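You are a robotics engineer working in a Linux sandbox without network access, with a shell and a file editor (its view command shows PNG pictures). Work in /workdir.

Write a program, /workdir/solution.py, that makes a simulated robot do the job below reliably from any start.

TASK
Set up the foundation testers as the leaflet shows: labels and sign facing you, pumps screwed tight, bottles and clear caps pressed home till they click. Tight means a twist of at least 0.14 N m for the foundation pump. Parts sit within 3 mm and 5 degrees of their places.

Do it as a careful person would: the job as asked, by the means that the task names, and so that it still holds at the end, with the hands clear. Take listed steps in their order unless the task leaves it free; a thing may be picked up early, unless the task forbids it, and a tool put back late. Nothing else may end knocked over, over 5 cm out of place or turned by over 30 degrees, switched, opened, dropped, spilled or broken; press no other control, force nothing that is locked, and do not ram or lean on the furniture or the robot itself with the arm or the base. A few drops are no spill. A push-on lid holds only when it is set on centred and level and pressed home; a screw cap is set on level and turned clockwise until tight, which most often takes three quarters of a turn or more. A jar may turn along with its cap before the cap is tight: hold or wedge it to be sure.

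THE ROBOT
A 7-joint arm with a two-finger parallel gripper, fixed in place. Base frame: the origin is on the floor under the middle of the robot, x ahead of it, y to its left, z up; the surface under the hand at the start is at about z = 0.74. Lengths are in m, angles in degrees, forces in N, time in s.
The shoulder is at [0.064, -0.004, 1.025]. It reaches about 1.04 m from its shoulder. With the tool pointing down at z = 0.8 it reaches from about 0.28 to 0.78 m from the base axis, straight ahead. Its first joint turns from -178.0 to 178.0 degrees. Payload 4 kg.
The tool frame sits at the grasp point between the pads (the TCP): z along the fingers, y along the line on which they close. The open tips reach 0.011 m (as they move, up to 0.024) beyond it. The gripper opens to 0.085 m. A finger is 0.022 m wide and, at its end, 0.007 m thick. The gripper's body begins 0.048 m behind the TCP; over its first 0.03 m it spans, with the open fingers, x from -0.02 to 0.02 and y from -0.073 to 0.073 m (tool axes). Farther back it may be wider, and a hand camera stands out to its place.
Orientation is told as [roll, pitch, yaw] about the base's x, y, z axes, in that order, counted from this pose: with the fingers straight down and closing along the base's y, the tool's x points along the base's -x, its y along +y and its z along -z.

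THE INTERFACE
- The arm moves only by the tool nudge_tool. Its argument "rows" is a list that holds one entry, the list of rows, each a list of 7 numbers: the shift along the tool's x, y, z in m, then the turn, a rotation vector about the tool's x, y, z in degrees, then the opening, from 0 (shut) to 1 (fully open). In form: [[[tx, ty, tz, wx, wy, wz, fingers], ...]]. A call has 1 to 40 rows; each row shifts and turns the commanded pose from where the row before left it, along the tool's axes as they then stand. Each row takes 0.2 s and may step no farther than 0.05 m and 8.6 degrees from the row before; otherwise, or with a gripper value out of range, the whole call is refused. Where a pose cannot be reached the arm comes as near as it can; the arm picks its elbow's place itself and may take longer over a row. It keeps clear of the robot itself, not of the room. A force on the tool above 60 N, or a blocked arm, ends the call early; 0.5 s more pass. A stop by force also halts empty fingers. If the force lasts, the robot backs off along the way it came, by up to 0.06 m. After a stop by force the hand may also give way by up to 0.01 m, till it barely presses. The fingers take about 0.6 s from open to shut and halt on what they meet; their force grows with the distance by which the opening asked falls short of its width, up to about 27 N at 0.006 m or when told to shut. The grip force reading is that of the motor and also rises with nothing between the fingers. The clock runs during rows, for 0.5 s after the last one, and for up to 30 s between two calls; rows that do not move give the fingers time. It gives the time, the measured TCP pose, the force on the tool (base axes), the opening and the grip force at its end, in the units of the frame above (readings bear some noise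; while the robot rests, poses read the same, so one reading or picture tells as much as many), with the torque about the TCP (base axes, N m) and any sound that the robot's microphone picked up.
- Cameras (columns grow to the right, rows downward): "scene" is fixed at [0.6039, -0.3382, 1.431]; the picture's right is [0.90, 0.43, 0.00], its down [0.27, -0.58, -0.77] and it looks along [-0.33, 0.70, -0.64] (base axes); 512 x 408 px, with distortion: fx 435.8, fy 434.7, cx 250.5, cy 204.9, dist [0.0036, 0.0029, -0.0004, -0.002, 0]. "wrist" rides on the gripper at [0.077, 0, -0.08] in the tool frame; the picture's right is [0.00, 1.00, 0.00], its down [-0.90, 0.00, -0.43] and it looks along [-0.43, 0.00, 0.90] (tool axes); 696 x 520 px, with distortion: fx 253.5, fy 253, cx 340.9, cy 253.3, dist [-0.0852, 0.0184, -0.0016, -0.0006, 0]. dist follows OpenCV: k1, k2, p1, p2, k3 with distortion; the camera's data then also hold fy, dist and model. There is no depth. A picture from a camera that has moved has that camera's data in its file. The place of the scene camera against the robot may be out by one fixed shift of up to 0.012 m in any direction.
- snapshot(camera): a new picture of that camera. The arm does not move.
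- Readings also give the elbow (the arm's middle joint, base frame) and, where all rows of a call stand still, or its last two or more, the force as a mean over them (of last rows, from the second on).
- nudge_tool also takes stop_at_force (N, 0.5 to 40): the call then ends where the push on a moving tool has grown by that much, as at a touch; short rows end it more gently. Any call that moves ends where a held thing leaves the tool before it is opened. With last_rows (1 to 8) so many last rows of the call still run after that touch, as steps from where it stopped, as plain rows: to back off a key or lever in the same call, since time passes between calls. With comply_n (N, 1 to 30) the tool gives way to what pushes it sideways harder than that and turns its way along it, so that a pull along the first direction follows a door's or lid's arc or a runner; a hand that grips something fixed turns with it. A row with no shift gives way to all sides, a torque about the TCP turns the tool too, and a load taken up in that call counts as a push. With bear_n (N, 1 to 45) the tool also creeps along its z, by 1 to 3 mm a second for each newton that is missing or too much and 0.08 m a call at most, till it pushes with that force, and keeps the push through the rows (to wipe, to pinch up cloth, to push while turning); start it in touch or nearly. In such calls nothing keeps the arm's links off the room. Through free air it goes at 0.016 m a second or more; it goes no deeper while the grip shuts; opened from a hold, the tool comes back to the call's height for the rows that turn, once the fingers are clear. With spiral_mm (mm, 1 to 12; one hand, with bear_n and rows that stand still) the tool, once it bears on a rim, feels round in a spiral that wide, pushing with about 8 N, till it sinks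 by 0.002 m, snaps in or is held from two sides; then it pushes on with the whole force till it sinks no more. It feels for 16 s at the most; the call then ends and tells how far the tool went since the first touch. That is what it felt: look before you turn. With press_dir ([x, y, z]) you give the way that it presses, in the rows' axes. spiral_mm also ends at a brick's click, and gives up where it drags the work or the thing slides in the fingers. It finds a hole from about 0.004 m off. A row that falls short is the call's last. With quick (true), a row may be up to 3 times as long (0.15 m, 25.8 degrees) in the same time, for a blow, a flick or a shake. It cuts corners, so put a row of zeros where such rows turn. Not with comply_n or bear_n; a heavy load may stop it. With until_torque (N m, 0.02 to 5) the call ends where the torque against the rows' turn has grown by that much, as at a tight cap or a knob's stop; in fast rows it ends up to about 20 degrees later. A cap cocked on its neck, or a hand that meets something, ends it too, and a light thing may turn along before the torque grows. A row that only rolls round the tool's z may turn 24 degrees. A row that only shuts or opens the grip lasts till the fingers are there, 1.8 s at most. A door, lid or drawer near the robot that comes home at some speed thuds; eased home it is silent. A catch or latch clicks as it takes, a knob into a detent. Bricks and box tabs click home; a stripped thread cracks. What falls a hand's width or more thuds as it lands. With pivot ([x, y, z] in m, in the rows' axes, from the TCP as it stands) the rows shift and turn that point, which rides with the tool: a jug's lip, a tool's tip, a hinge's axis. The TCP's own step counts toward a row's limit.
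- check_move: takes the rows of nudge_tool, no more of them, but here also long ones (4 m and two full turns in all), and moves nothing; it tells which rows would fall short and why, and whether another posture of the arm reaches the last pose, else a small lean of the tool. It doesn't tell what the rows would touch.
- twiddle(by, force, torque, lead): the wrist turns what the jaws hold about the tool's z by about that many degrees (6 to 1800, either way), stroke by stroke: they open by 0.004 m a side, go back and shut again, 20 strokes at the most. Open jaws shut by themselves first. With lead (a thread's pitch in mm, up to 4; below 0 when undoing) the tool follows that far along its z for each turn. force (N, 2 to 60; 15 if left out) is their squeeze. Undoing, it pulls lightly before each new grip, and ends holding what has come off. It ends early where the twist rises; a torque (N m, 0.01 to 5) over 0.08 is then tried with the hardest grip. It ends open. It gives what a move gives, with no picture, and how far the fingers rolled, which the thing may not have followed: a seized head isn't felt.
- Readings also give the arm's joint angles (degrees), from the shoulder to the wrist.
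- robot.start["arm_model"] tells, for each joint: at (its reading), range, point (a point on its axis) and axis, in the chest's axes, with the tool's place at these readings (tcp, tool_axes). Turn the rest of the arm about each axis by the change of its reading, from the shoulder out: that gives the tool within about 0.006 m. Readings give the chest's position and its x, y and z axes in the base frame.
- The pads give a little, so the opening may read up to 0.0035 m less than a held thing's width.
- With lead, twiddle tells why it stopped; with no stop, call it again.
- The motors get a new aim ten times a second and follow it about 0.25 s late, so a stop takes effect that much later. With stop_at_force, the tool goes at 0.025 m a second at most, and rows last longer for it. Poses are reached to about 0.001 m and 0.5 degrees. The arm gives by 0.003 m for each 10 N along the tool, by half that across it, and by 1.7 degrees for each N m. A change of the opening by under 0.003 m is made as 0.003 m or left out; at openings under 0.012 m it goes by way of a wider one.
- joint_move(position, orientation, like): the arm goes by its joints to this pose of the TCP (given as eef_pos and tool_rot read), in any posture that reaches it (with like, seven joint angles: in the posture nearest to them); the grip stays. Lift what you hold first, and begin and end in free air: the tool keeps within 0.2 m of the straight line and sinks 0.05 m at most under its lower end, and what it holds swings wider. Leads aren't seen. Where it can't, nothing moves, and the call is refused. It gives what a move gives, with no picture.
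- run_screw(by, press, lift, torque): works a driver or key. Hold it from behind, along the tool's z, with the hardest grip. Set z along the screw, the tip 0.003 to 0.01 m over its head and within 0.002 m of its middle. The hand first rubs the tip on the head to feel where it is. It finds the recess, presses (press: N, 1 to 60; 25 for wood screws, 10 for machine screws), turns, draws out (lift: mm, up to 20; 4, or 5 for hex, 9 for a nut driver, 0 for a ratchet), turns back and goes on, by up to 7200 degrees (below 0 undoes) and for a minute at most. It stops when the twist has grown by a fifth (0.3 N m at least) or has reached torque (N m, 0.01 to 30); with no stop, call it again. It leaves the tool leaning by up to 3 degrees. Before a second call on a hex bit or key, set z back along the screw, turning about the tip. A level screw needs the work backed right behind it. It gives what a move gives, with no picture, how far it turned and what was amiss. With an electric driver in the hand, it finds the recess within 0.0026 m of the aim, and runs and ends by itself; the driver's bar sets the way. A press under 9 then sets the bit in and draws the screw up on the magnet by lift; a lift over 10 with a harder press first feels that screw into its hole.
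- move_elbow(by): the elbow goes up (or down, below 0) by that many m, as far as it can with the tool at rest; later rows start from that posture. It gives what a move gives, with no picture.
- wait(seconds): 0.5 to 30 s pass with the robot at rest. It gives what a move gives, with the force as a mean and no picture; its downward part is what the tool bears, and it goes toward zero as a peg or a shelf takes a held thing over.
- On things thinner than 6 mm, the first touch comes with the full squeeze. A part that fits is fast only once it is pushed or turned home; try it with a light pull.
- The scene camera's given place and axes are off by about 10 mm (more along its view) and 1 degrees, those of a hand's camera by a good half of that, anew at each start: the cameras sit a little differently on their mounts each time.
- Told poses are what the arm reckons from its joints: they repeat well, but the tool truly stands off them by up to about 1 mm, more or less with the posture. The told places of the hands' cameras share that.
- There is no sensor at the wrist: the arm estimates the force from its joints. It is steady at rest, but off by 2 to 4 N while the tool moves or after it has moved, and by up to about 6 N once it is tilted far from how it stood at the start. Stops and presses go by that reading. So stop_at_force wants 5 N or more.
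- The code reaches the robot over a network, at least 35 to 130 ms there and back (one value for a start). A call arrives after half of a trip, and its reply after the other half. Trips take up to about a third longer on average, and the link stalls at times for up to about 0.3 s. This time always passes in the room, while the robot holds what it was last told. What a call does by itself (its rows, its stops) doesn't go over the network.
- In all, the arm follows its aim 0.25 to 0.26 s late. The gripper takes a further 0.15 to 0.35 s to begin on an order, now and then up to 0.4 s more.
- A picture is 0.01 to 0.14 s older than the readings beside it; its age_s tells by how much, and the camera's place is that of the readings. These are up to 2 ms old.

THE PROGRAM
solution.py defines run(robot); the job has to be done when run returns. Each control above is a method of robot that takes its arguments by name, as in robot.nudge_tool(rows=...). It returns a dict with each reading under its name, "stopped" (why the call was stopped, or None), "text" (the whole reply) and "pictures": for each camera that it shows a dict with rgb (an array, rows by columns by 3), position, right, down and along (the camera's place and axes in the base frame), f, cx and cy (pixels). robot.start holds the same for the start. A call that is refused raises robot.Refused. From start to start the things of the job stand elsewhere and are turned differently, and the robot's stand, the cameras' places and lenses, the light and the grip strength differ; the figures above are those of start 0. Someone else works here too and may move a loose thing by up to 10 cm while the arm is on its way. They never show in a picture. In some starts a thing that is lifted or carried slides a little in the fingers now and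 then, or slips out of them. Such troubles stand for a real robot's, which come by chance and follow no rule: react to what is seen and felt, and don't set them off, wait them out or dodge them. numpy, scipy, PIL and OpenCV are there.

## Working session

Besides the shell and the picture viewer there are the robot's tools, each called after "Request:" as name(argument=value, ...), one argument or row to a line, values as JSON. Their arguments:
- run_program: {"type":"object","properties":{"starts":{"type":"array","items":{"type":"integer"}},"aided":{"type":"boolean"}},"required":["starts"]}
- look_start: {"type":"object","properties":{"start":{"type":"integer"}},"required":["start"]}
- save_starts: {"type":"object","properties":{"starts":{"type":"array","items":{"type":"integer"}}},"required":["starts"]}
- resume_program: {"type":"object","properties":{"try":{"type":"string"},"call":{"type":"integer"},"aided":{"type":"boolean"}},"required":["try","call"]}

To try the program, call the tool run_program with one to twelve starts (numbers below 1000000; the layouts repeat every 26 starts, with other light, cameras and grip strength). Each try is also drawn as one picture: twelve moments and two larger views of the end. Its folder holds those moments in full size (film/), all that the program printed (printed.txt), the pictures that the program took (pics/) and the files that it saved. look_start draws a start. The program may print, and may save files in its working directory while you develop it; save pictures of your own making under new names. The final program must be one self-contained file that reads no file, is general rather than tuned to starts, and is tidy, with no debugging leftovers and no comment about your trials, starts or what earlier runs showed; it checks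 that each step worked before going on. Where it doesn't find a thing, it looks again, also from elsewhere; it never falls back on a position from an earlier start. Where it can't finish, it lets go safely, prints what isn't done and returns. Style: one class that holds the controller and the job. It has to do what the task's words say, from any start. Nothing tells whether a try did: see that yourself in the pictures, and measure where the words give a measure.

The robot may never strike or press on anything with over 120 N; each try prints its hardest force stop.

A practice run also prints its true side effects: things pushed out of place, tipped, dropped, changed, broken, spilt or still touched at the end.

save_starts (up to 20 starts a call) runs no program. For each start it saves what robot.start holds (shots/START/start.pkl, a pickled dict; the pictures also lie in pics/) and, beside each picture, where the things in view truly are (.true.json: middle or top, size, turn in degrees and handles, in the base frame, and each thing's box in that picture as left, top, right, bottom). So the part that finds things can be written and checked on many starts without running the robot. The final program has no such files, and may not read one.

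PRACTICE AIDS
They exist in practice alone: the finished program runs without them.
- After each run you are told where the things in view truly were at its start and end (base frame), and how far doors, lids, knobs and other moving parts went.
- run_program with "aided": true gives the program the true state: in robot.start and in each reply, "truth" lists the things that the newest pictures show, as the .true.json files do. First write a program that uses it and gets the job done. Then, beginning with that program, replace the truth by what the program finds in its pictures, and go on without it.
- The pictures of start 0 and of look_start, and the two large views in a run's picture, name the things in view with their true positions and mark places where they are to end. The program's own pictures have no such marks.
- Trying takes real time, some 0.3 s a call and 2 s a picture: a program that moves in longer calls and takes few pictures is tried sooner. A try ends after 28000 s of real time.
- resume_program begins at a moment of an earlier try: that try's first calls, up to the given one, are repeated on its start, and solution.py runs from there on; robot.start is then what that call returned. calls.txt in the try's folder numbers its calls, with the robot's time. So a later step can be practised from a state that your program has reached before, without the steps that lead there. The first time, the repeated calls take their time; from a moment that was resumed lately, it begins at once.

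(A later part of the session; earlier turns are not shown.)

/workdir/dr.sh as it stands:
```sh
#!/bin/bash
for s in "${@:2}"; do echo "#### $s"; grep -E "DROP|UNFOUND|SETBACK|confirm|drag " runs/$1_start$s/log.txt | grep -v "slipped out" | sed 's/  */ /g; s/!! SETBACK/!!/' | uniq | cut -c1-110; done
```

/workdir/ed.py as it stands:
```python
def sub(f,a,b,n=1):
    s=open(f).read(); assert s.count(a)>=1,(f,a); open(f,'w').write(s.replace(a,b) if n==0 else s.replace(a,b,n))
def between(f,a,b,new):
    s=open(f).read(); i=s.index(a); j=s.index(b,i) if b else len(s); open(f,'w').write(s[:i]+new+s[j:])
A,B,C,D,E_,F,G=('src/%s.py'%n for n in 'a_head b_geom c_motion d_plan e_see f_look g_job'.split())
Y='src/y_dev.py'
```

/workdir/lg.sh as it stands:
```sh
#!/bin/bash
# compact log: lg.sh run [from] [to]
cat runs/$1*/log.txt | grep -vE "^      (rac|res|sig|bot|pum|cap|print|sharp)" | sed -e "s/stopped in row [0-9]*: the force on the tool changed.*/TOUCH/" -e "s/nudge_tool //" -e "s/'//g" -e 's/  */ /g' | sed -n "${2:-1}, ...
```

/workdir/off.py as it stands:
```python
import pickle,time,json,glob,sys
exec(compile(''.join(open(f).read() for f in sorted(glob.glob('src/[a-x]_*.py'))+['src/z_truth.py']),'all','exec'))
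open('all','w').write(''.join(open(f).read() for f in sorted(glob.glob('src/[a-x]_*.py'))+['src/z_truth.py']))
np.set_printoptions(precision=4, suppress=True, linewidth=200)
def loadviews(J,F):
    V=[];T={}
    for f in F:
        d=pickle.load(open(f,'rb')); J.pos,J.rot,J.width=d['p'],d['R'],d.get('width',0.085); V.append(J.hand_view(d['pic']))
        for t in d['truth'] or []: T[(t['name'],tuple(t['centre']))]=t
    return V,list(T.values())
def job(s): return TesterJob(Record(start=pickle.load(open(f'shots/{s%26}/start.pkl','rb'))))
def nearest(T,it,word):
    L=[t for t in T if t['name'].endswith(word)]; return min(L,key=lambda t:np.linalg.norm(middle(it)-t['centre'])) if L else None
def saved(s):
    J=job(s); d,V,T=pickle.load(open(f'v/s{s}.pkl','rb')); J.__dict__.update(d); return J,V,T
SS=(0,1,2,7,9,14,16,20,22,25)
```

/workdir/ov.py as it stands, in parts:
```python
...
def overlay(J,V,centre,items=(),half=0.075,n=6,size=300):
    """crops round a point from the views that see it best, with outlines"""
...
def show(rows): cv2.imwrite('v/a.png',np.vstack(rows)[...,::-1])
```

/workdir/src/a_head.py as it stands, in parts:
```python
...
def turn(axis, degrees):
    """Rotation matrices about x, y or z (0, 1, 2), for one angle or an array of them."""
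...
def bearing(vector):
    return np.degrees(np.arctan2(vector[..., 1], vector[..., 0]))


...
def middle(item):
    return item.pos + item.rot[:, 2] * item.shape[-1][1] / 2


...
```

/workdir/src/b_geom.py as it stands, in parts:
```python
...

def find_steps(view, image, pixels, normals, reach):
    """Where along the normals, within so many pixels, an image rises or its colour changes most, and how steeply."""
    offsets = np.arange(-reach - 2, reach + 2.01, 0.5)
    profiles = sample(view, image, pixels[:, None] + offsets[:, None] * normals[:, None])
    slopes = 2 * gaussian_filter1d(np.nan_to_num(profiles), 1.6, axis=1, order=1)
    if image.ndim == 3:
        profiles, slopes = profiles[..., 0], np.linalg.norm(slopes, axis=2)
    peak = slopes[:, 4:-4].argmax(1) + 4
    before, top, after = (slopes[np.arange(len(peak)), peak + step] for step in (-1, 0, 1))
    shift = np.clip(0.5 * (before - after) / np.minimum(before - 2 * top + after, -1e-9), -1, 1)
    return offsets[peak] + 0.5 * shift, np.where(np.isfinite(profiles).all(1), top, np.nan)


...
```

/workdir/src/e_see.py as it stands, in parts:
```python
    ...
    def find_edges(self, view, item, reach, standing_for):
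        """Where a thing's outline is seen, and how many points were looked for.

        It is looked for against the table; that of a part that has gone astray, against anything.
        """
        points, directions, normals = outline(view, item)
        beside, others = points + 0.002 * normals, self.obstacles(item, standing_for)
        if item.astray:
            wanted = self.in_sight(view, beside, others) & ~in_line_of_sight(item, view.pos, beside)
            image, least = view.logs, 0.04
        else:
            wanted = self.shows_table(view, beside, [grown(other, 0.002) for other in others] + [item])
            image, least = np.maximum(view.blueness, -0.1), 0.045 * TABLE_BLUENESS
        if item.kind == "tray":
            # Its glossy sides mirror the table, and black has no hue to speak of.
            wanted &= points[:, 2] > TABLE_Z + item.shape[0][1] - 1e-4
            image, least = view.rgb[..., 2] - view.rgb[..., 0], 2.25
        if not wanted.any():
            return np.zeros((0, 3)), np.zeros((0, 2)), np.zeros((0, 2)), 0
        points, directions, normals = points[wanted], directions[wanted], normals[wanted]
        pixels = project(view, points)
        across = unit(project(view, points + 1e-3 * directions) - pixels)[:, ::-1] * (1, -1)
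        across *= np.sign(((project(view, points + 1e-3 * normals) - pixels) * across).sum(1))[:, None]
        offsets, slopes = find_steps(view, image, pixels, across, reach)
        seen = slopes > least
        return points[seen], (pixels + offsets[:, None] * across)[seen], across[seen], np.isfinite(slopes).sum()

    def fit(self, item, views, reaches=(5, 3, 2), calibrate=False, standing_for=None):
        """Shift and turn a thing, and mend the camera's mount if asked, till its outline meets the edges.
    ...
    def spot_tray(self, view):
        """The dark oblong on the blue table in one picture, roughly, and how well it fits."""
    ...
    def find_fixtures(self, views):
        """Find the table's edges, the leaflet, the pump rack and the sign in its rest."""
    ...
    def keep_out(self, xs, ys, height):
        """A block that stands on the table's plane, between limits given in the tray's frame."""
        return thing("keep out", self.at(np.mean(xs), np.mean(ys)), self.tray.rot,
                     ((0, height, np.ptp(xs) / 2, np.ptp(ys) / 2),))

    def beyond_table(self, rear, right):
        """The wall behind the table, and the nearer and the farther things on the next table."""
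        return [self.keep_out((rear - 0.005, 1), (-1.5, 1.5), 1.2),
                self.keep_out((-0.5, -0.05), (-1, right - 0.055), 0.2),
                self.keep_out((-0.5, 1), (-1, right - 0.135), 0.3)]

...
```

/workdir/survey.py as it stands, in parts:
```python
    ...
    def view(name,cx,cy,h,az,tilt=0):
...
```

View /workdir/v/a.png

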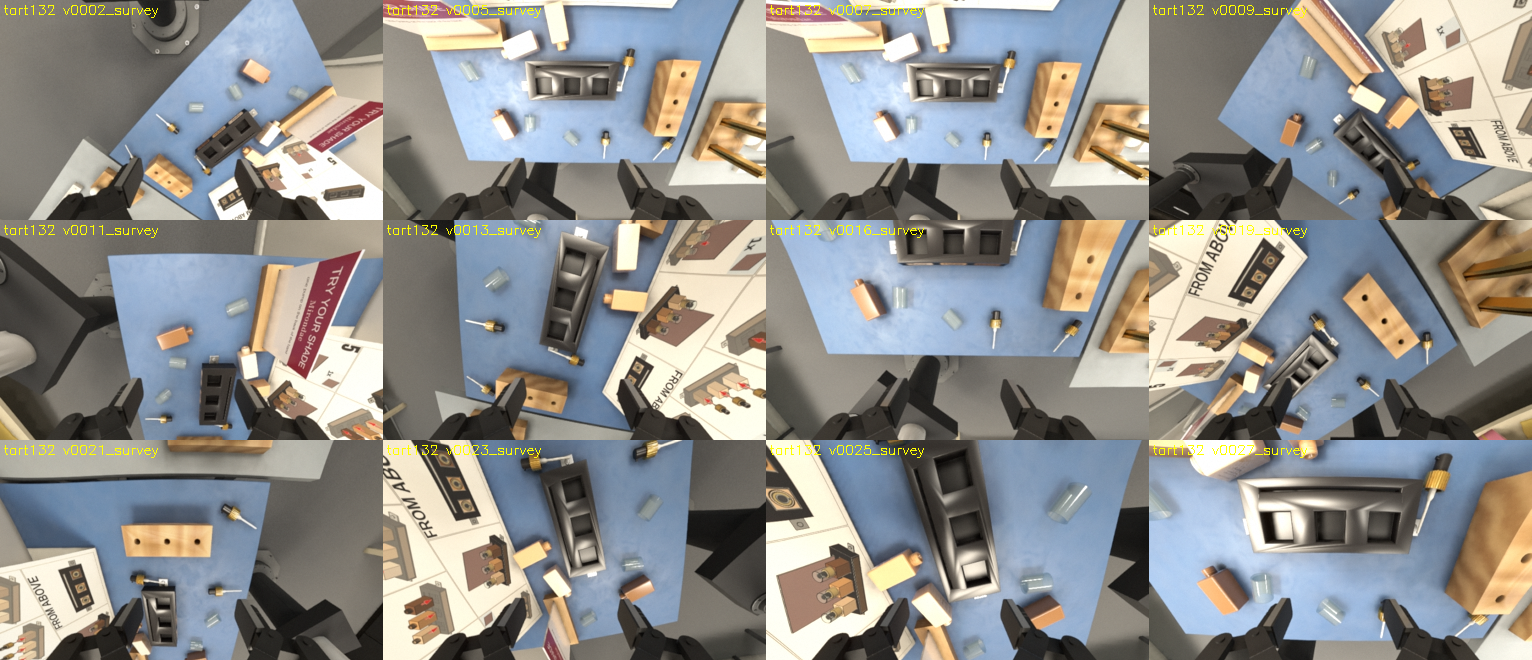

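```bash
cd /workdir; cat > t26.py <<'EOF'
from ov import *
d='runs/036_start132'; F=sorted(glob.glob(d+'/v*.pkl'))[:13]
J=job(132); V,T=loadviews(J,F[1:2]); view=V[0]
sc,J.tray=J.spot_tray(view); print(sc,J.tray.pos,bearing(J.tray.rot[:,0]))
J.surroundings = [J.keep_out((-0.5, 1), (-0.6, 0.6), 0.18), *J.beyond_table(0.25, -0.3)]
J.fit(J.tray,[view],(14,14,10,5)); print(J.tray.support,J.tray.pos,bearing(J.tray.rot[:,0])); J.red_gain=view.red_gain
V,T=loadviews(J,F[2:10]); rk=[t for t in T if t['name']=='pump rack'][0]; print('true tray',np.r_[rk['centre'][:2],.74]+turn(2,45.)@[0.0362,0.2355,0])
rows=[overlay(J,V,middle(J.tray),[J.tray],half=0.14,n=5)]
for r in (14,10,5,3,2):
    J.fit(J.tray,V,(r,),calibrate=True); print(r,J.tray.support,J.tray.pos,bearing(J.tray.rot[:,0]),np.round(J.mount_error*([1000]*3+[57.3]*3),1))
rows.append(overlay(J,V,middle(J.tray),[J.tray],half=0.14,n=5))
J.find_fixtures(V); V2,_=loadviews(J,F[10:13]); V+=V2
for r in (3,2,2):
    J.fit(J.tray,V,(r,),calibrate=True); print(r,J.tray.support,J.tray.pos,bearing(J.tray.rot[:,0]),np.round(J.mount_error*([1000]*3+[57.3]*3),1))
show(rows)
EOF
python3 t26.py; cat runs/036_start132/printed.txt | head -3
```

```text
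0.61539584 [0.568 0.28  0.74 ] 45.0
0.963302752293578 [0.5583 0.288  0.74  ] 44.848790983113254
true tray [0.5521 0.2911 0.74  ]
14 0.9166666666666666 [0.5575 0.2867 0.74  ] 45.36835702650999 [-6.  -7.8  9.2 -1.   0.8 -0.3]
10 0.8820960698689956 [0.5582 0.2862 0.74  ] 45.41234279957249 [-8.9 -9.1 12.6 -1.1  1.4 -0.1]
5 0.8589743589743589 [0.5583 0.2861 0.74  ] 45.44127858389318 [ -3.7 -10.6  13.   -1.2   0.4  -0.5]
3 0.8386411889596603 [0.5585 0.2859 0.74  ] 45.51590711860086 [ -3.5 -11.8  13.8  -1.4   0.4  -0.6]
2 0.7203389830508474 [0.5587 0.2857 0.74  ] 45.529782253139544 [ -3.2 -12.5  14.5  -1.4   0.3  -0.6]
3 0.43137254901960786 [0.5592 0.2855 0.74  ] 45.72861690846487 [ -3.9 -11.   18.   -0.9   0.5  -0.7]
2 0.29721362229102166 [0.5593 0.2856 0.74  ] 45.80156406836573 [ -3.6 -10.1  18.8  -0.7   0.5  -0.7]
2 0.29338842975206614 [0.5595 0.2857 0.74  ] 45.85017345981753 [-3.3 -9.7 19.1 -0.6  0.4 -0.8]
Setback: no loose bottle was found.
Setback: no loose bottle was found.
Setback: no loose bottle was found.
```

View /workdir/v/a.png

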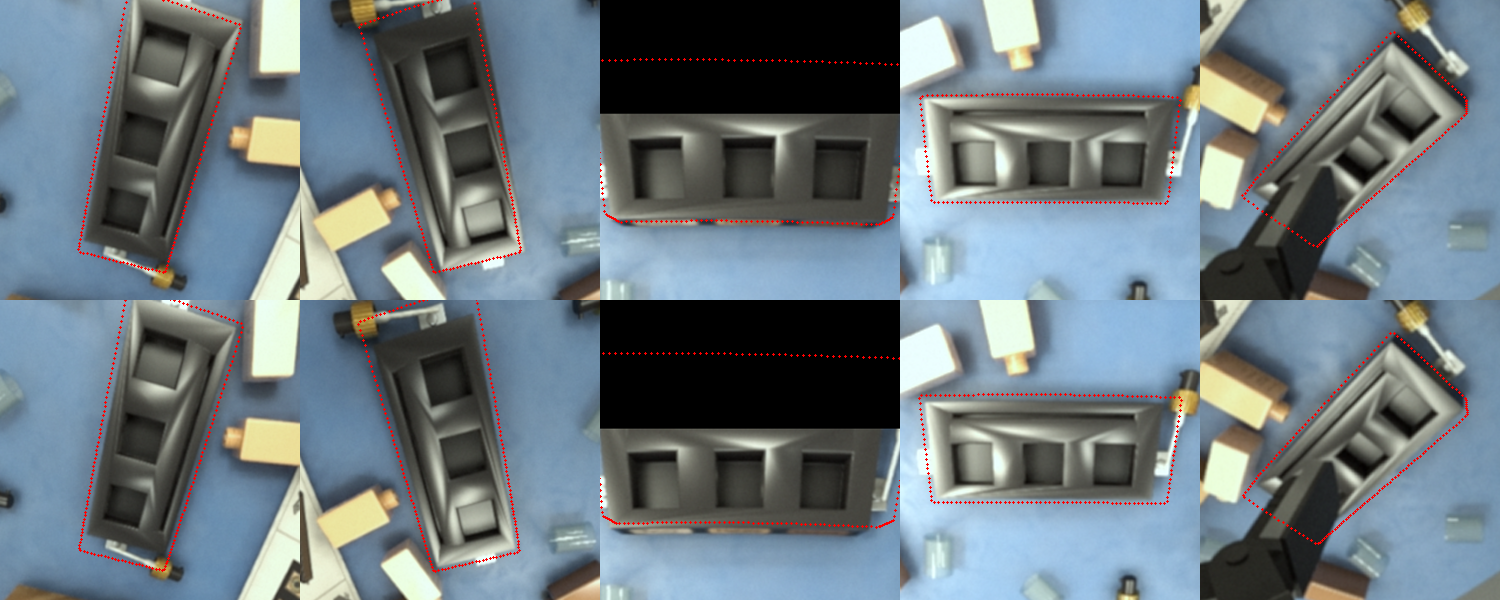

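```bash
cd /workdir; cat > e3.py <<'EOF'
from ed import *
sub(B,'''def find_steps(view, image, pixels, normals, reach):
    """Where along the normals, within so many pixels, an image rises or its colour changes most, and how steeply."""
''','''def find_steps(view, image, pixels, normals, reach, first_rise):
    """Where along the normals, within so many pixels, an image rises or its colour changes most, and how steeply."""
''')
sub(B,'''    slopes = 2 * gaussian''','''    if first_rise:
        profiles = np.maximum.accumulate(profiles, 1)
    slopes = 2 * gaussian''')
sub(E_,'find_steps(view, image, pixels, across, reach)','find_steps(view, image, pixels, across, reach, first_rise=item.kind == "tray")')
EOF
python3 e3.py; cat > t27.py <<'EOF'
from ov import *
import off
def one(d):
    F=sorted(glob.glob(d+'/v*.pkl'))[:13]
    if len(F)<13 or not all(f.endswith('survey.pkl') for f in F) or not F[0].endswith('0002_survey.pkl'): return None
    out=[]; fs=off.find_steps
    for mode in (0,1):
        off.find_steps=(lambda *a,first_rise: fs(*a,first_rise=False)) if mode==0 else fs
        J=job(int(d.split('start')[1])); V,T=loadviews(J,F[1:2]); view=V[0]
        sc,J.tray=J.spot_tray(view)
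        J.surroundings = [J.keep_out((-0.5, 1), (-0.6, 0.6), 0.18), *J.beyond_table(0.25, -0.3)]
        s0=J.fit(J.tray,[view],(14,14,10,5)).support; J.red_gain=view.red_gain
        V,T=loadviews(J,F[2:10]); rk=[t for t in T if t['name']=='pump rack'][0]
        s1=J.fit(J.tray,V,(14,10,5,3,2),calibrate=True).support
        J.find_fixtures(V); V+=loadviews(J,F[10:13])[0]
        s2=J.fit(J.tray,V,(3,2,2),calibrate=True).support
        yaw=45.*round(bearing(J.tray.rot[:,0])/45); e=(J.tray.pos@turn(2,yaw))[:2]-(0.496,0.0153); e=(e+.025)%.05-.025
        out.append('%.2f %.2f %.2f e%s y%.1f %s'%(s0,s1,s2,np.round(e*1000,1),bearing(J.tray.rot[:,0])-yaw,np.round(J.mount_error*([1000]*3+[57.3]*3),0).astype(int)[:3]))
    off.find_steps=fs
    return d[5:]+' '+' | '.join(out)
if __name__=='__main__':
    from multiprocessing import Pool
    with Pool(2) as P:
        for r in P.imap(one,sorted(glob.glob('runs/028*')+glob.glob('runs/03[1246]*'))):
            if r: print(r,flush=True)
EOF
export OMP_NUM_THREADS=1 OPENBLAS_NUM_THREADS=1; timeout 570 python3 t27.py
```

```text
028_start52 0.94 0.93 0.95 e[ 0.2 -0.2] y0.0 [-1  2  0] | 0.94 0.93 0.95 e[ 0.2 -0.2] y0.0 [-1  2  0]
028_start58 0.91 0.90 0.90 e[ 0.4 -0.7] y0.0 [-2 -1  4] | 0.89 0.90 0.90 e[ 0.4 -0.7] y0.0 [-2 -1  4]
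028_start61 0.96 0.95 0.97 e[0.9 0. ] y0.1 [-3 -1  7] | 0.96 0.95 0.97 e[0.9 0. ] y0.1 [-3 -1  7]
028_start66 0.99 0.95 0.94 e[-1.1 -1.1] y-0.1 [ 1 -1  5] | 0.99 0.95 0.94 e[-1.1 -1. ] y-0.1 [ 1 -1  5]
028_start74 0.94 0.93 0.95 e[0.1 0.8] y0.0 [ 1 -3 -3] | 0.94 0.93 0.95 e[0.1 0.8] y0.0 [ 1 -3 -3]
028_start77 0.94 0.93 0.94 e[-0.1  0.1] y0.1 [-3  0  6] | 0.92 0.93 0.95 e[-0.1  0.1] y0.1 [-3  0  6]
031_start10 0.97 0.96 0.97 e[-0.8 -0.1] y0.0 [-1  0 -7] | 0.97 0.96 0.97 e[-0.8 -0.1] y0.0 [-1  0 -7]
031_start11 0.94 0.93 0.95 e[-0.3 -0.6] y0.0 [-1 -4 11] | 0.93 0.93 0.95 e[-0.3 -0.5] y0.0 [-1 -4 11]
031_start12 1.00 0.96 0.98 e[-1.1 -1.2] y0.1 [ 0 -3 -9] | 1.00 0.96 0.98 e[-1.1 -1.2] y0.1 [ 0 -3 -9]
031_start21 0.93 0.94 0.96 e[-0.3 -0.6] y-0.0 [ 1  2 -5] | 0.93 0.94 0.96 e[-0.3 -0.6] y-0.0 [ 1  2 -5]
031_start3 0.95 0.96 0.97 e[-1.  -0.4] y-0.1 [ 0  0 -2] | 0.95 0.96 0.97 e[-1.  -0.4] y-0.1 [ 0  0 -2]
031_start4 0.94 0.94 0.95 e[-0.4 -0. ] y-0.0 [0 0 0] | 0.94 0.93 0.95 e[-0.4 -0. ] y-0.0 [0 0 0]
031_start5 0.92 0.93 0.95 e[-0.1 -0.3] y0.0 [-5 -2 -2] | 0.92 0.93 0.95 e[-0.1 -0.3] y0.0 [-5 -2 -2]
031_start8 0.94 0.93 0.93 e[-0.1 -0. ] y0.0 [-5 -3 -1] | 0.93 0.93 0.93 e[-0.1 -0. ] y0.0 [-5 -3 -1]
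032_start100 0.87 0.94 0.95 e[ 1.1 -0.3] y-0.0 [-5 -1 15] | 0.85 0.93 0.95 e[ 1.1 -0.3] y-0.0 [-5 -1 15]
032_start102 0.93 0.93 0.95 e[ 0.1 -0. ] y0.1 [-2 -2 -3] | 0.93 0.93 0.95 e[ 0.1 -0. ] y0.1 [-2 -2 -3]
032_start103 0.94 0.93 0.95 e[0.5 0.5] y-0.0 [ 0  2 -3] | 0.94 0.93 0.95 e[0.5 0.5] y-0.0 [ 0  2 -3]
032_start78 0.96 0.96 0.97 e[-1.1 -0. ] y0.1 [-2 -1 -2] | 0.96 0.96 0.97 e[-1.1 -0. ] y0.1 [-2 -1 -2]
032_start81 0.97 0.96 0.97 e[-0.1  0.3] y0.1 [ 1  6 -6] | 0.97 0.97 0.97 e[-0.1  0.3] y0.1 [ 1  6 -6]
032_start87 0.97 0.95 0.96 e[ 0.  -1.1] y0.1 [0 0 1] | 0.97 0.95 0.96 e[ 0.  -1.1] y0.1 [0 0 1]
032_start92 0.93 0.93 0.93 e[ 1.  -0.8] y0.1 [ 4 -6 -8] | 0.93 0.93 0.93 e[ 1.  -0.8] y0.1 [ 4 -6 -8]
032_start99 0.96 0.97 0.97 e[-0.1  0. ] y0.0 [-4  5 -4] | 0.96 0.96 0.97 e[-0.1  0. ] y0.0 [-4  5 -4]
034_start105 0.93 0.93 0.95 e[-0.7 -0.5] y0.0 [0 4 6] | 0.93 0.93 0.95 e[-0.7 -0.5] y0.0 [0 4 6]
034_start106 0.96 0.97 0.96 e[-0.1  1.1] y0.1 [-3  0  9] | 0.96 0.97 0.96 e[-0.1  1.1] y0.1 [-3  0  9]
034_start108 0.94 0.95 0.96 e[ 0.4 -0.1] y-0.0 [ 5  4 13] | 0.93 0.95 0.96 e[ 0.4 -0.1] y-0.0 [ 5  4 13]
034_start109 0.98 0.97 0.98 e[-1.  -1.5] y-0.0 [ 0 -2 -3] | 0.98 0.97 0.98 e[-1.  -1.5] y-0.0 [ 0 -2 -3]
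034_start110 0.89 0.90 0.91 e[ 0.4 -1.2] y0.1 [4 1 6] | 0.89 0.91 0.91 e[ 0.4 -1.2] y0.1 [4 1 6]
034_start111 0.98 0.97 0.98 e[ 0.2 -0.9] y0.0 [ 6 -1  1] | 0.98 0.97 0.98 e[ 0.2 -0.9] y0.0 [ 6 -1  1]
034_start112 0.92 0.93 0.93 e[-0.4  0.5] y0.0 [ -1  -1 -10] | 0.92 0.93 0.93 e[-0.4  0.6] y0.0 [ -1  -1 -10]
034_start114 0.96 0.95 0.96 e[-0.1  0.2] y0.1 [0 3 5] | 0.94 0.95 0.96 e[-0.1  0.2] y0.1 [0 3 5]
036_start130 0.98 0.95 0.97 e[0.6 0. ] y-0.0 [-2 -3  2] | 0.98 0.95 0.97 e[0.6 0. ] y-0.0 [-2 -3  1]
036_start131 0.92 0.92 0.95 e[ 0.9 -0.3] y0.0 [-1 -4  4] | 0.92 0.92 0.95 e[ 0.9 -0.3] y0.0 [-1 -4  4]
036_start132 0.96 0.72 0.29 e[ 1.6 -8.9] y0.9 [ -3 -10  19] | 0.98 0.96 0.96 e[ 0.5 -1. ] y-0.0 [  0   5 -10]
036_start133 0.94 0.93 0.95 e[ 0.8 -1.3] y0.0 [-1  6 -3] | 0.93 0.93 0.95 e[ 0.8 -1.3] y0.0 [-1  6 -3]
036_start134 0.97 0.95 0.96 e[ 0.8 -0.9] y-0.0 [-2 -1 -5] | 0.94 0.95 0.96 e[ 0.8 -0.9] y-0.0 [-2 -1 -5]
036_start135 0.88 0.96 0.96 e[ 1.4 -0.7] y-0.0 [ 2 -2 13] | 0.86 0.96 0.96 e[ 1.4 -0.7] y-0.0 [ 2 -2 13]
036_start136 0.93 0.92 0.92 e[-0.2 -1.1] y0.0 [ 2  1 -9] | 0.96 0.92 0.92 e[-0.2 -1.1] y0.0 [ 2  1 -9]
036_start137 0.94 0.95 0.96 e[0.6 0. ] y0.1 [ 0  5 -6] | 0.94 0.94 0.96 e[0.6 0. ] y0.1 [ 0  5 -6]
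```

```bash
cd /workdir; ./lg.sh 036_start131 1 60 170; echo; grep -n "bot" runs/036_start131/log.txt | grep -E "^[0-9]+:      bot" | cut -c1-110
```

```text
survey #28 t=51 (153s) gain 1.14 tray sup 0.95 yaw 0.03 [ 0.4969 -0.235 0.74 ] [-1.1 -3.9 4.3 0.6 0.3 0.1]
== bottle #28 t=51
 inspect #32 boti=i-0.14 d(0.1,0.9,0.0) y-0 t90 s0.92/206
 take #32 t=88 bottle cost 1.8 lean 30 open 0.056 [-35. 45. 0. 89. -40. 50. 110.]
 still bottle s1.00/39 shift 0.2
 carry cost 0.5 w 0.0360 [-80. 59. 0. 66. -54. 88. -50.]
 held #42 bot^?=i9.00 d(-0.3,0.3,-1.4) y-180 t0 s0.00/0
 still rack s1.00/58 shift 0.5
 #45 {stop_at_force: 6} z=0.8588 F=[2.8, 1.8, -1.8] w=0.0360 ["TOUCH
 let go at [ 0.2 -0.3 1.1]
 left #48 bot^i=i-0.14 d(-0.1,0.2,-0.5) y-180 t0 s0.92/206
 still bottle s0.98/64 shift 0.9
 still bottle s0.68/26 shift 0.9
 round #61 n=4 bot^i=i-0.14 d(-0.7,0.8,-0.5) y180 t0 s0.92/206
 label True bot^i=i-0.14 d(-0.7,0.8,-0.5) y90 t0 s0.92/206
 take #61 t=140 bottle cost 0.2 lean 0.0 open 0.076 [-54. 42. 0. 64. 0. 73. -7.]
 DROP #66 bottle from [-0.09 -0.236 0.108] tilt 0
!! SETBACK #68 the bottle slipped out of the fingers
 confirm #107 astray bot^?=i-0.88 d(-0.7,0.4,-0.5) y-180 t0 s0.80/86 [-0.09 -0.235 0.103]
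 still bottle s0.71/78 shift 0.3
survey #114 t=259 (127s) gain 1.14 tray sup 0.95 yaw 0.03 [ 0.4969 -0.235 0.74 ] [-1.1 -3.9 4.3 0.6 0.3 0.1]
== bottle #114 t=259
 still bottle s0.98/73 shift 0.5
 still bottle s0.72/22 shift 0.6
 round #126 n=4 bot^h=i-0.88 d(-1.0,0.7,-0.5) y-179 t0 s0.80/86
 label True bot^h=i-0.88 d(-1.0,0.7,-0.5) y91 t0 s0.80/86
 take #126 t=285 bottle cost 0.3 lean 0.0 open 0.076 [-54. 42. 0. 64. -0. 73. 81.]
 carry cost 0.4 w 0.0360 [-29. 33. 0. 92. -0. 54. 119.]
 held #134 bot^?=i9.00 d(0.4,0.0,0.4) y90 t0 s0.00/0
 #136 {stop_at_force: 6} z=0.8300 F=[0.7, 0.0, -1.2] w=0.0360 ["TOUCH
 #138 {bear_n: 26} z=0.8118 F=[-6.2, 5.4, 24.4] w=0.0360 []
 let go at [-0.3 0.1 -0.2]
 left #141 bot^h=i-0.88 d(0.1,0.0,-0.5) y90 t0 s0.80/86
 #143 {stop_at_force: 10} z=0.8530 F=[1.4, 0.3, 1.9] w=0.0000 ["TOUCH
 #144 {bear_n: 36} z=0.8529 F=[-7.7, 4.8, 35.9] w=0.0000 []
!! SETBACK #145 the bottle did not click home
survey #164 t=354 (48s) gain 1.14 tray sup 0.95 yaw 0.03 [ 0.4969 -0.235 0.74 ] [-1.1 -3.9 4.3 0.6 0.3 0.1]
== bottle #164 t=354
 still bottle s0.99/79 shift 0.7
 still bottle s0.62/17 shift 2.6
 round #177 n=4 bot^h=i-0.88 d(-0.4,0.6,-0.5) y90 t0 s0.80/86
 label False bot^h=i-0.88 d(-0.4,0.6,-0.5) y90 t0 s0.80/86
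 take #177 t=398 bottle cost 0.6 lean 0.0 open 0.056 [-29. 33. 0. 92. 0. 54. 29.]
 carry cost 0.2 w 0.0360 [-50. 48. 0. 57. 0. 75. 50.]
 held #184 bot^?=i9.00 d(0.2,-0.6,0.5) y90 t0 s0.00/0
 still rack s1.00/46 shift 0.3
 #190 {stop_at_force: 6} z=0.8658 F=[0.1, 0.1, 0.7] w=0.0360 ["TOUCH
 let go at [-0.2 -0.7 -0. ]
 left #193 bot^h=i-0.88 d(-0.1,-1.0,-0.5) y90 t0 s0.80/86
 still bottle s0.99/74 shift 1.1
 still bottle s0.58/21 shift 1.5
 round #206 n=4 bot^h=i-0.88 d(-0.5,0.1,-0.5) y90 t0 s0.80/86
 label True bot^h=i-0.88 d(-0.5,0.1,-0.5) y90 t0 s0.80/86
 take #206 t=453 bottle cost 0.8 lean 0.0 open 0.076 [-50. 48. 0. 54. 0. 78. -40.]
 carry cost 0.2 w 0.0360 [-29. 33. 0. 93. 0. 54. -61.]
 held #214 bot^?=i9.00 d(-0.2,0.4,-0.1) y90 t0 s0.00/0
 #217 {bear_n: 26} z=0.8118 F=[-5.1, 4.3, 24.0] w=0.0360 []
 let go at [-0.3 0.4 0. ]
 left #220 bot^h=i-0.88 d(0.1,1.0,-0.5) y90 t0 s0.80/86
 #222 {stop_at_force: 10} z=0.8528 F=[1.5, 1.4, 1.8] w=0.0000 ["TOUCH

5:      both=h-0.52 d(0.7,-0.4,0.0) y-1 t90 s0.79/215 [-0.12  0.08]
6:      boti=i-0.12 d(-0.7,0.3,0.0) y0 t90 s0.92/206 [0.108 0.058]
10:      botm=m-1.27 d(-0.1,0.8,0.0) y0 t90 s0.73/126 [-0.121  0.197]
43:      boti=h-0.54 d(0.3,-0.4,0.0) y-0 t90 s0.80/154 [-0.119  0.079]
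45:      botm=m-1.25 d(-0.3,0.9,0.0) y0 t90 s0.76/108 [-0.12   0.197]
49:      bot^h=i-0.88 d(-0.7,0.4,-0.5) y-180 t0 s0.80/86 [-0.09  -0.235]
73:      bot^h=i-0.88 d(-0.9,0.0,-0.5) y90 t0 s0.80/86 [-0.011  0.   ]
75:      boti=h-0.54 d(0.4,-0.4,0.0) y-0 t90 s0.81/159 [-0.119  0.079]
79:      botm=m-1.26 d(-0.2,0.8,0.0) y0 t90 s0.72/92 [-0.121  0.197]
119:      bot^h=i-0.88 d(-0.9,1.0,-0.5) y90 t0 s0.80/86 [-0.011  0.   ]
121:      boti=h-0.57 d(0.4,-0.5,0.0) y-0 t90 s0.85/144 [-0.119  0.08 ]
125:      botm=m-1.26 d(-0.3,0.9,0.0) y0 t90 s0.71/89 [-0.12   0.197]
165:      bot^h=i-0.88 d(-0.9,0.0,-0.5) y90 t0 s0.80/86 [-0.011  0.   ]
167:      boti=h-0.53 d(0.3,-0.4,0.0) y-0 t90 s0.80/154 [-0.119  0.08 ]
171:      botm=m-1.27 d(-0.2,0.7,0.0) y0 t90 s0.72/92 [-0.121  0.197]
185:      bot^h=i-0.88 d(-0.9,0.0,-0.5) y90 t0 s0.80/86 [-0.011  0.   ]
187:      boti=h-0.54 d(0.4,-0.4,0.0) y-0 t90 s0.82/164 [-0.119  0.079]
191:      botm=m-1.25 d(-0.3,0.8,0.0) y0 t90 s0.72/92 [-0.12   0.197]
```

```bash
cd /workdir; ./dr.sh 036 130 133 134 135 136 137
```

```text
#### 130
 DROP #341 pump from [-0.02 -0.069 0.144] tilt 0
 DROP #544 cap from [-0.062 -0.235 0.104] tilt 0
 confirm #586 astray cap^ d(0.0,-0.8,-0.5) y-90 t0 s0.63/32 [-0.062 -0.234 0.083]
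 DROP #691 cap from [ 0.021 -0.235 0.11 ] tilt 0
 confirm #735 astray cap^ d(-0.6,-0.7,-0.5) y-121 t0 s0.68/34 [ 0.022 -0.234 0.083]
 DROP #786 sign from [0.102 0.239 0.049] tilt 0
#### 133
 confirm #48 cap d(0.4,0.2,0.0) y-4 t90 s0.66/43 [-0.201 0.281 0.016]
 DROP #70 bottle from [-0.155 0.023 0.067] tilt 90
 confirm #116 cap d(-0.1,-0.0,0.0) y1 t90 s0.68/37 [-0.2 0.281 0.016]
 DROP #425 pump from [-0.041 -0.056 0.123] tilt 0
 confirm #467 cap d(-0.1,0.6,0.0) y-3 t90 s0.67/44 [-0.2 0.281 0.016]
 UNFOUND pump [ 0.132 -0.565 -0.727] tilt 90 yaw 112.0
!! #558 no loose pump was found
 confirm #598 cap d(-0.3,0.1,0.0) y2 t90 s0.71/46 [-0.2 0.281 0.016]
 UNFOUND pump [ 0.132 -0.565 -0.727] tilt 90 yaw 112.0
!! #605 no loose pump was found
 confirm #647 cap d(-0.7,0.5,0.0) y-3 t90 s0.66/48 [-0.2 0.281 0.016]
 confirm #654 astray pum d(-149.0,358.0,61.8) y-52 t0 s0.49/29 [ 0.137 -0.357 0.005]
 UNFOUND pump [ 0.132 -0.565 -0.727] tilt 90 yaw 112.0
!! #669 the pump has been moved
 confirm #714 cap d(-0.8,0.8,0.0) y0 t90 s0.56/21 [-0.2 0.281 0.016]
 UNFOUND pump [ 0.132 -0.565 -0.727] tilt 90 yaw 112.0
!! #720 no loose pump was found
 confirm #764 cap d(0.2,0.6,0.0) y-2 t90 s0.65/37 [-0.201 0.281 0.016]
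 confirm #771 astray pum d(-13.2,-43.8,57.6) y-10 t0 s0.51/29 [0.001 0.111 0.009]
 UNFOUND pump [ 0.132 -0.565 -0.727] tilt 90 yaw 112.0
 DROP #836 cap from [-0.132 0.074 0.055] tilt 80
 confirm #883 cap^ d(1.8,1.6,-0.5) y50 t180 s0.57/43 [-0.13 0.027 0.02 ]
 confirm #891 astray pum d(-313.2,358.2,53.3) y130 t0 s0.50/26 [ 0.301 -0.358 0.014]
 UNFOUND pump [ 0.132 -0.565 -0.727] tilt 90 yaw 112.0
!! #920 the cap is the wrong way up
 confirm #961 cap^ d(1.7,2.2,-0.5) y48 t180 s0.58/50 [-0.129 0.028 0.02 ]
 UNFOUND pump [ 0.132 -0.565 -0.727] tilt 90 yaw 112.0
!! #998 the cap is the wrong way up
 confirm #1039 cap^ d(1.9,0.8,-0.5) y49 t180 s0.55/37 [-0.128 0.028 0.02 ]
 UNFOUND pump [ 0.132 -0.565 -0.727] tilt 90 yaw 112.0
!! #1073 the cap is the wrong way up
 confirm #1117 cap^ d(1.6,1.4,-0.5) y43 t180 s0.56/40 [-0.128 0.028 0.02 ]
 confirm #1125 astray pum d(-312.0,348.3,53.0) y130 t0 s0.51/31 [ 0.3 -0.348 0.014]
 confirm #1125 astray cap^ d(-2.0,1.0,-0.5) y-14 t180 s0.79/107 [-0.125 0.028 0.02 ]
 UNFOUND pump [ 0.132 -0.565 -0.727] tilt 90 yaw 112.0
 DROP #1149 sign from [0.092 0.231 0.052] tilt 0
 confirm #1187 cap^ d(1.6,1.9,-0.5) y43 t180 s0.58/50 [-0.128 0.027 0.02 ]
 confirm #1194 astray cap d(-0.4,35.7,57.2) y-74 t0 s0.62/25 [-0.012 -0.035 0.04 ]
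 confirm #1200 astray cap^ d(-1.9,1.2,-0.5) y-5 t180 s0.79/119 [-0.125 0.028 0.02 ]
 UNFOUND pump [ 0.132 -0.565 -0.727] tilt 90 yaw 112.0
#### 134
 DROP #96 bottle from [-0.086 0.082 0.162] tilt 79
 DROP #237 pump from [ 0.053 -0.168 0.062] tilt 90
 DROP #600 sign from [0.091 0.233 0.048] tilt 0
#### 135
 DROP #75 bottle from [-0.091 -0.235 0.104] tilt 0
 confirm #117 astray bot^?=m-1.59 d(-1.5,1.3,-0.5) y-91 t0 s0.77/67 [-0.09 -0.235 0.103]
!! #159 the bottle is not where it was seen
 DROP #293 bottle from [-0.091 -0.235 0.109] tilt 0
 confirm #333 astray bot^?=i-0.82 d(-0.7,0.2,-0.5) y-91 t0 s0.77/64 [-0.091 -0.235 0.103]
 DROP #616 cap from [-0.091 -0.235 0.106] tilt 0
 confirm #658 astray cap d(93.1,32.2,-27.3) y-77 t90 s0.63/31 [-0.01 0.029 0.043]
 confirm #665 astray cap^ d(91.3,58.4,-80.5) y132 t90 s0.52/27 [-0.008 0.003 0.096]
 UNFOUND cap [-0.092 -0.234 0.082] tilt 0 yaw 139.0
 DROP #754 cap from [-0.124 -0.009 0.06 ] tilt 90
 confirm #797 astray cap^ d(-1.0,1.1,-0.5) y-148 t0 s0.59/24 [-0.091 -0.235 0.083]
 DROP #894 sign from [0.062 0.23 0.046] tilt 0
#### 136
 DROP #71 bottle from [-0.09 -0.236 0.109] tilt 0
 confirm #114 cap d(2.6,0.4,0.0) y-1 t90 s0.62/33 [-0.18 -0.262 0.016]
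 confirm #121 astray bot^?=i-0.81 d(0.3,1.0,-0.5) y-87 t0 s0.71/60 [-0.09 -0.237 0.103]
 confirm #184 astray cap d(7.6,-109.5,-36.8) y-40 t90 s0.50/21 [-0.014 -0.06 0.053]
 confirm #190 astray cap d(0.2,0.1,-2.0) y90 t90 s0.78/61 [-0.217 -0.374 0.018]
 DROP #755 sign from [0.091 0.24 0.049] tilt 0
#### 137
 DROP #368 pump from [ 0.074 -0.258 0.118] tilt 88
 DROP #676 cap from [ 0.024 -0.234 0.109] tilt 0
 confirm #720 astray cap^ d(-0.4,-1.1,-0.5) y-126 t0 s0.62/27 [ 0.027 -0.233 0.083]
 DROP #773 sign from [0.102 0.24 0.048] tilt 0
```

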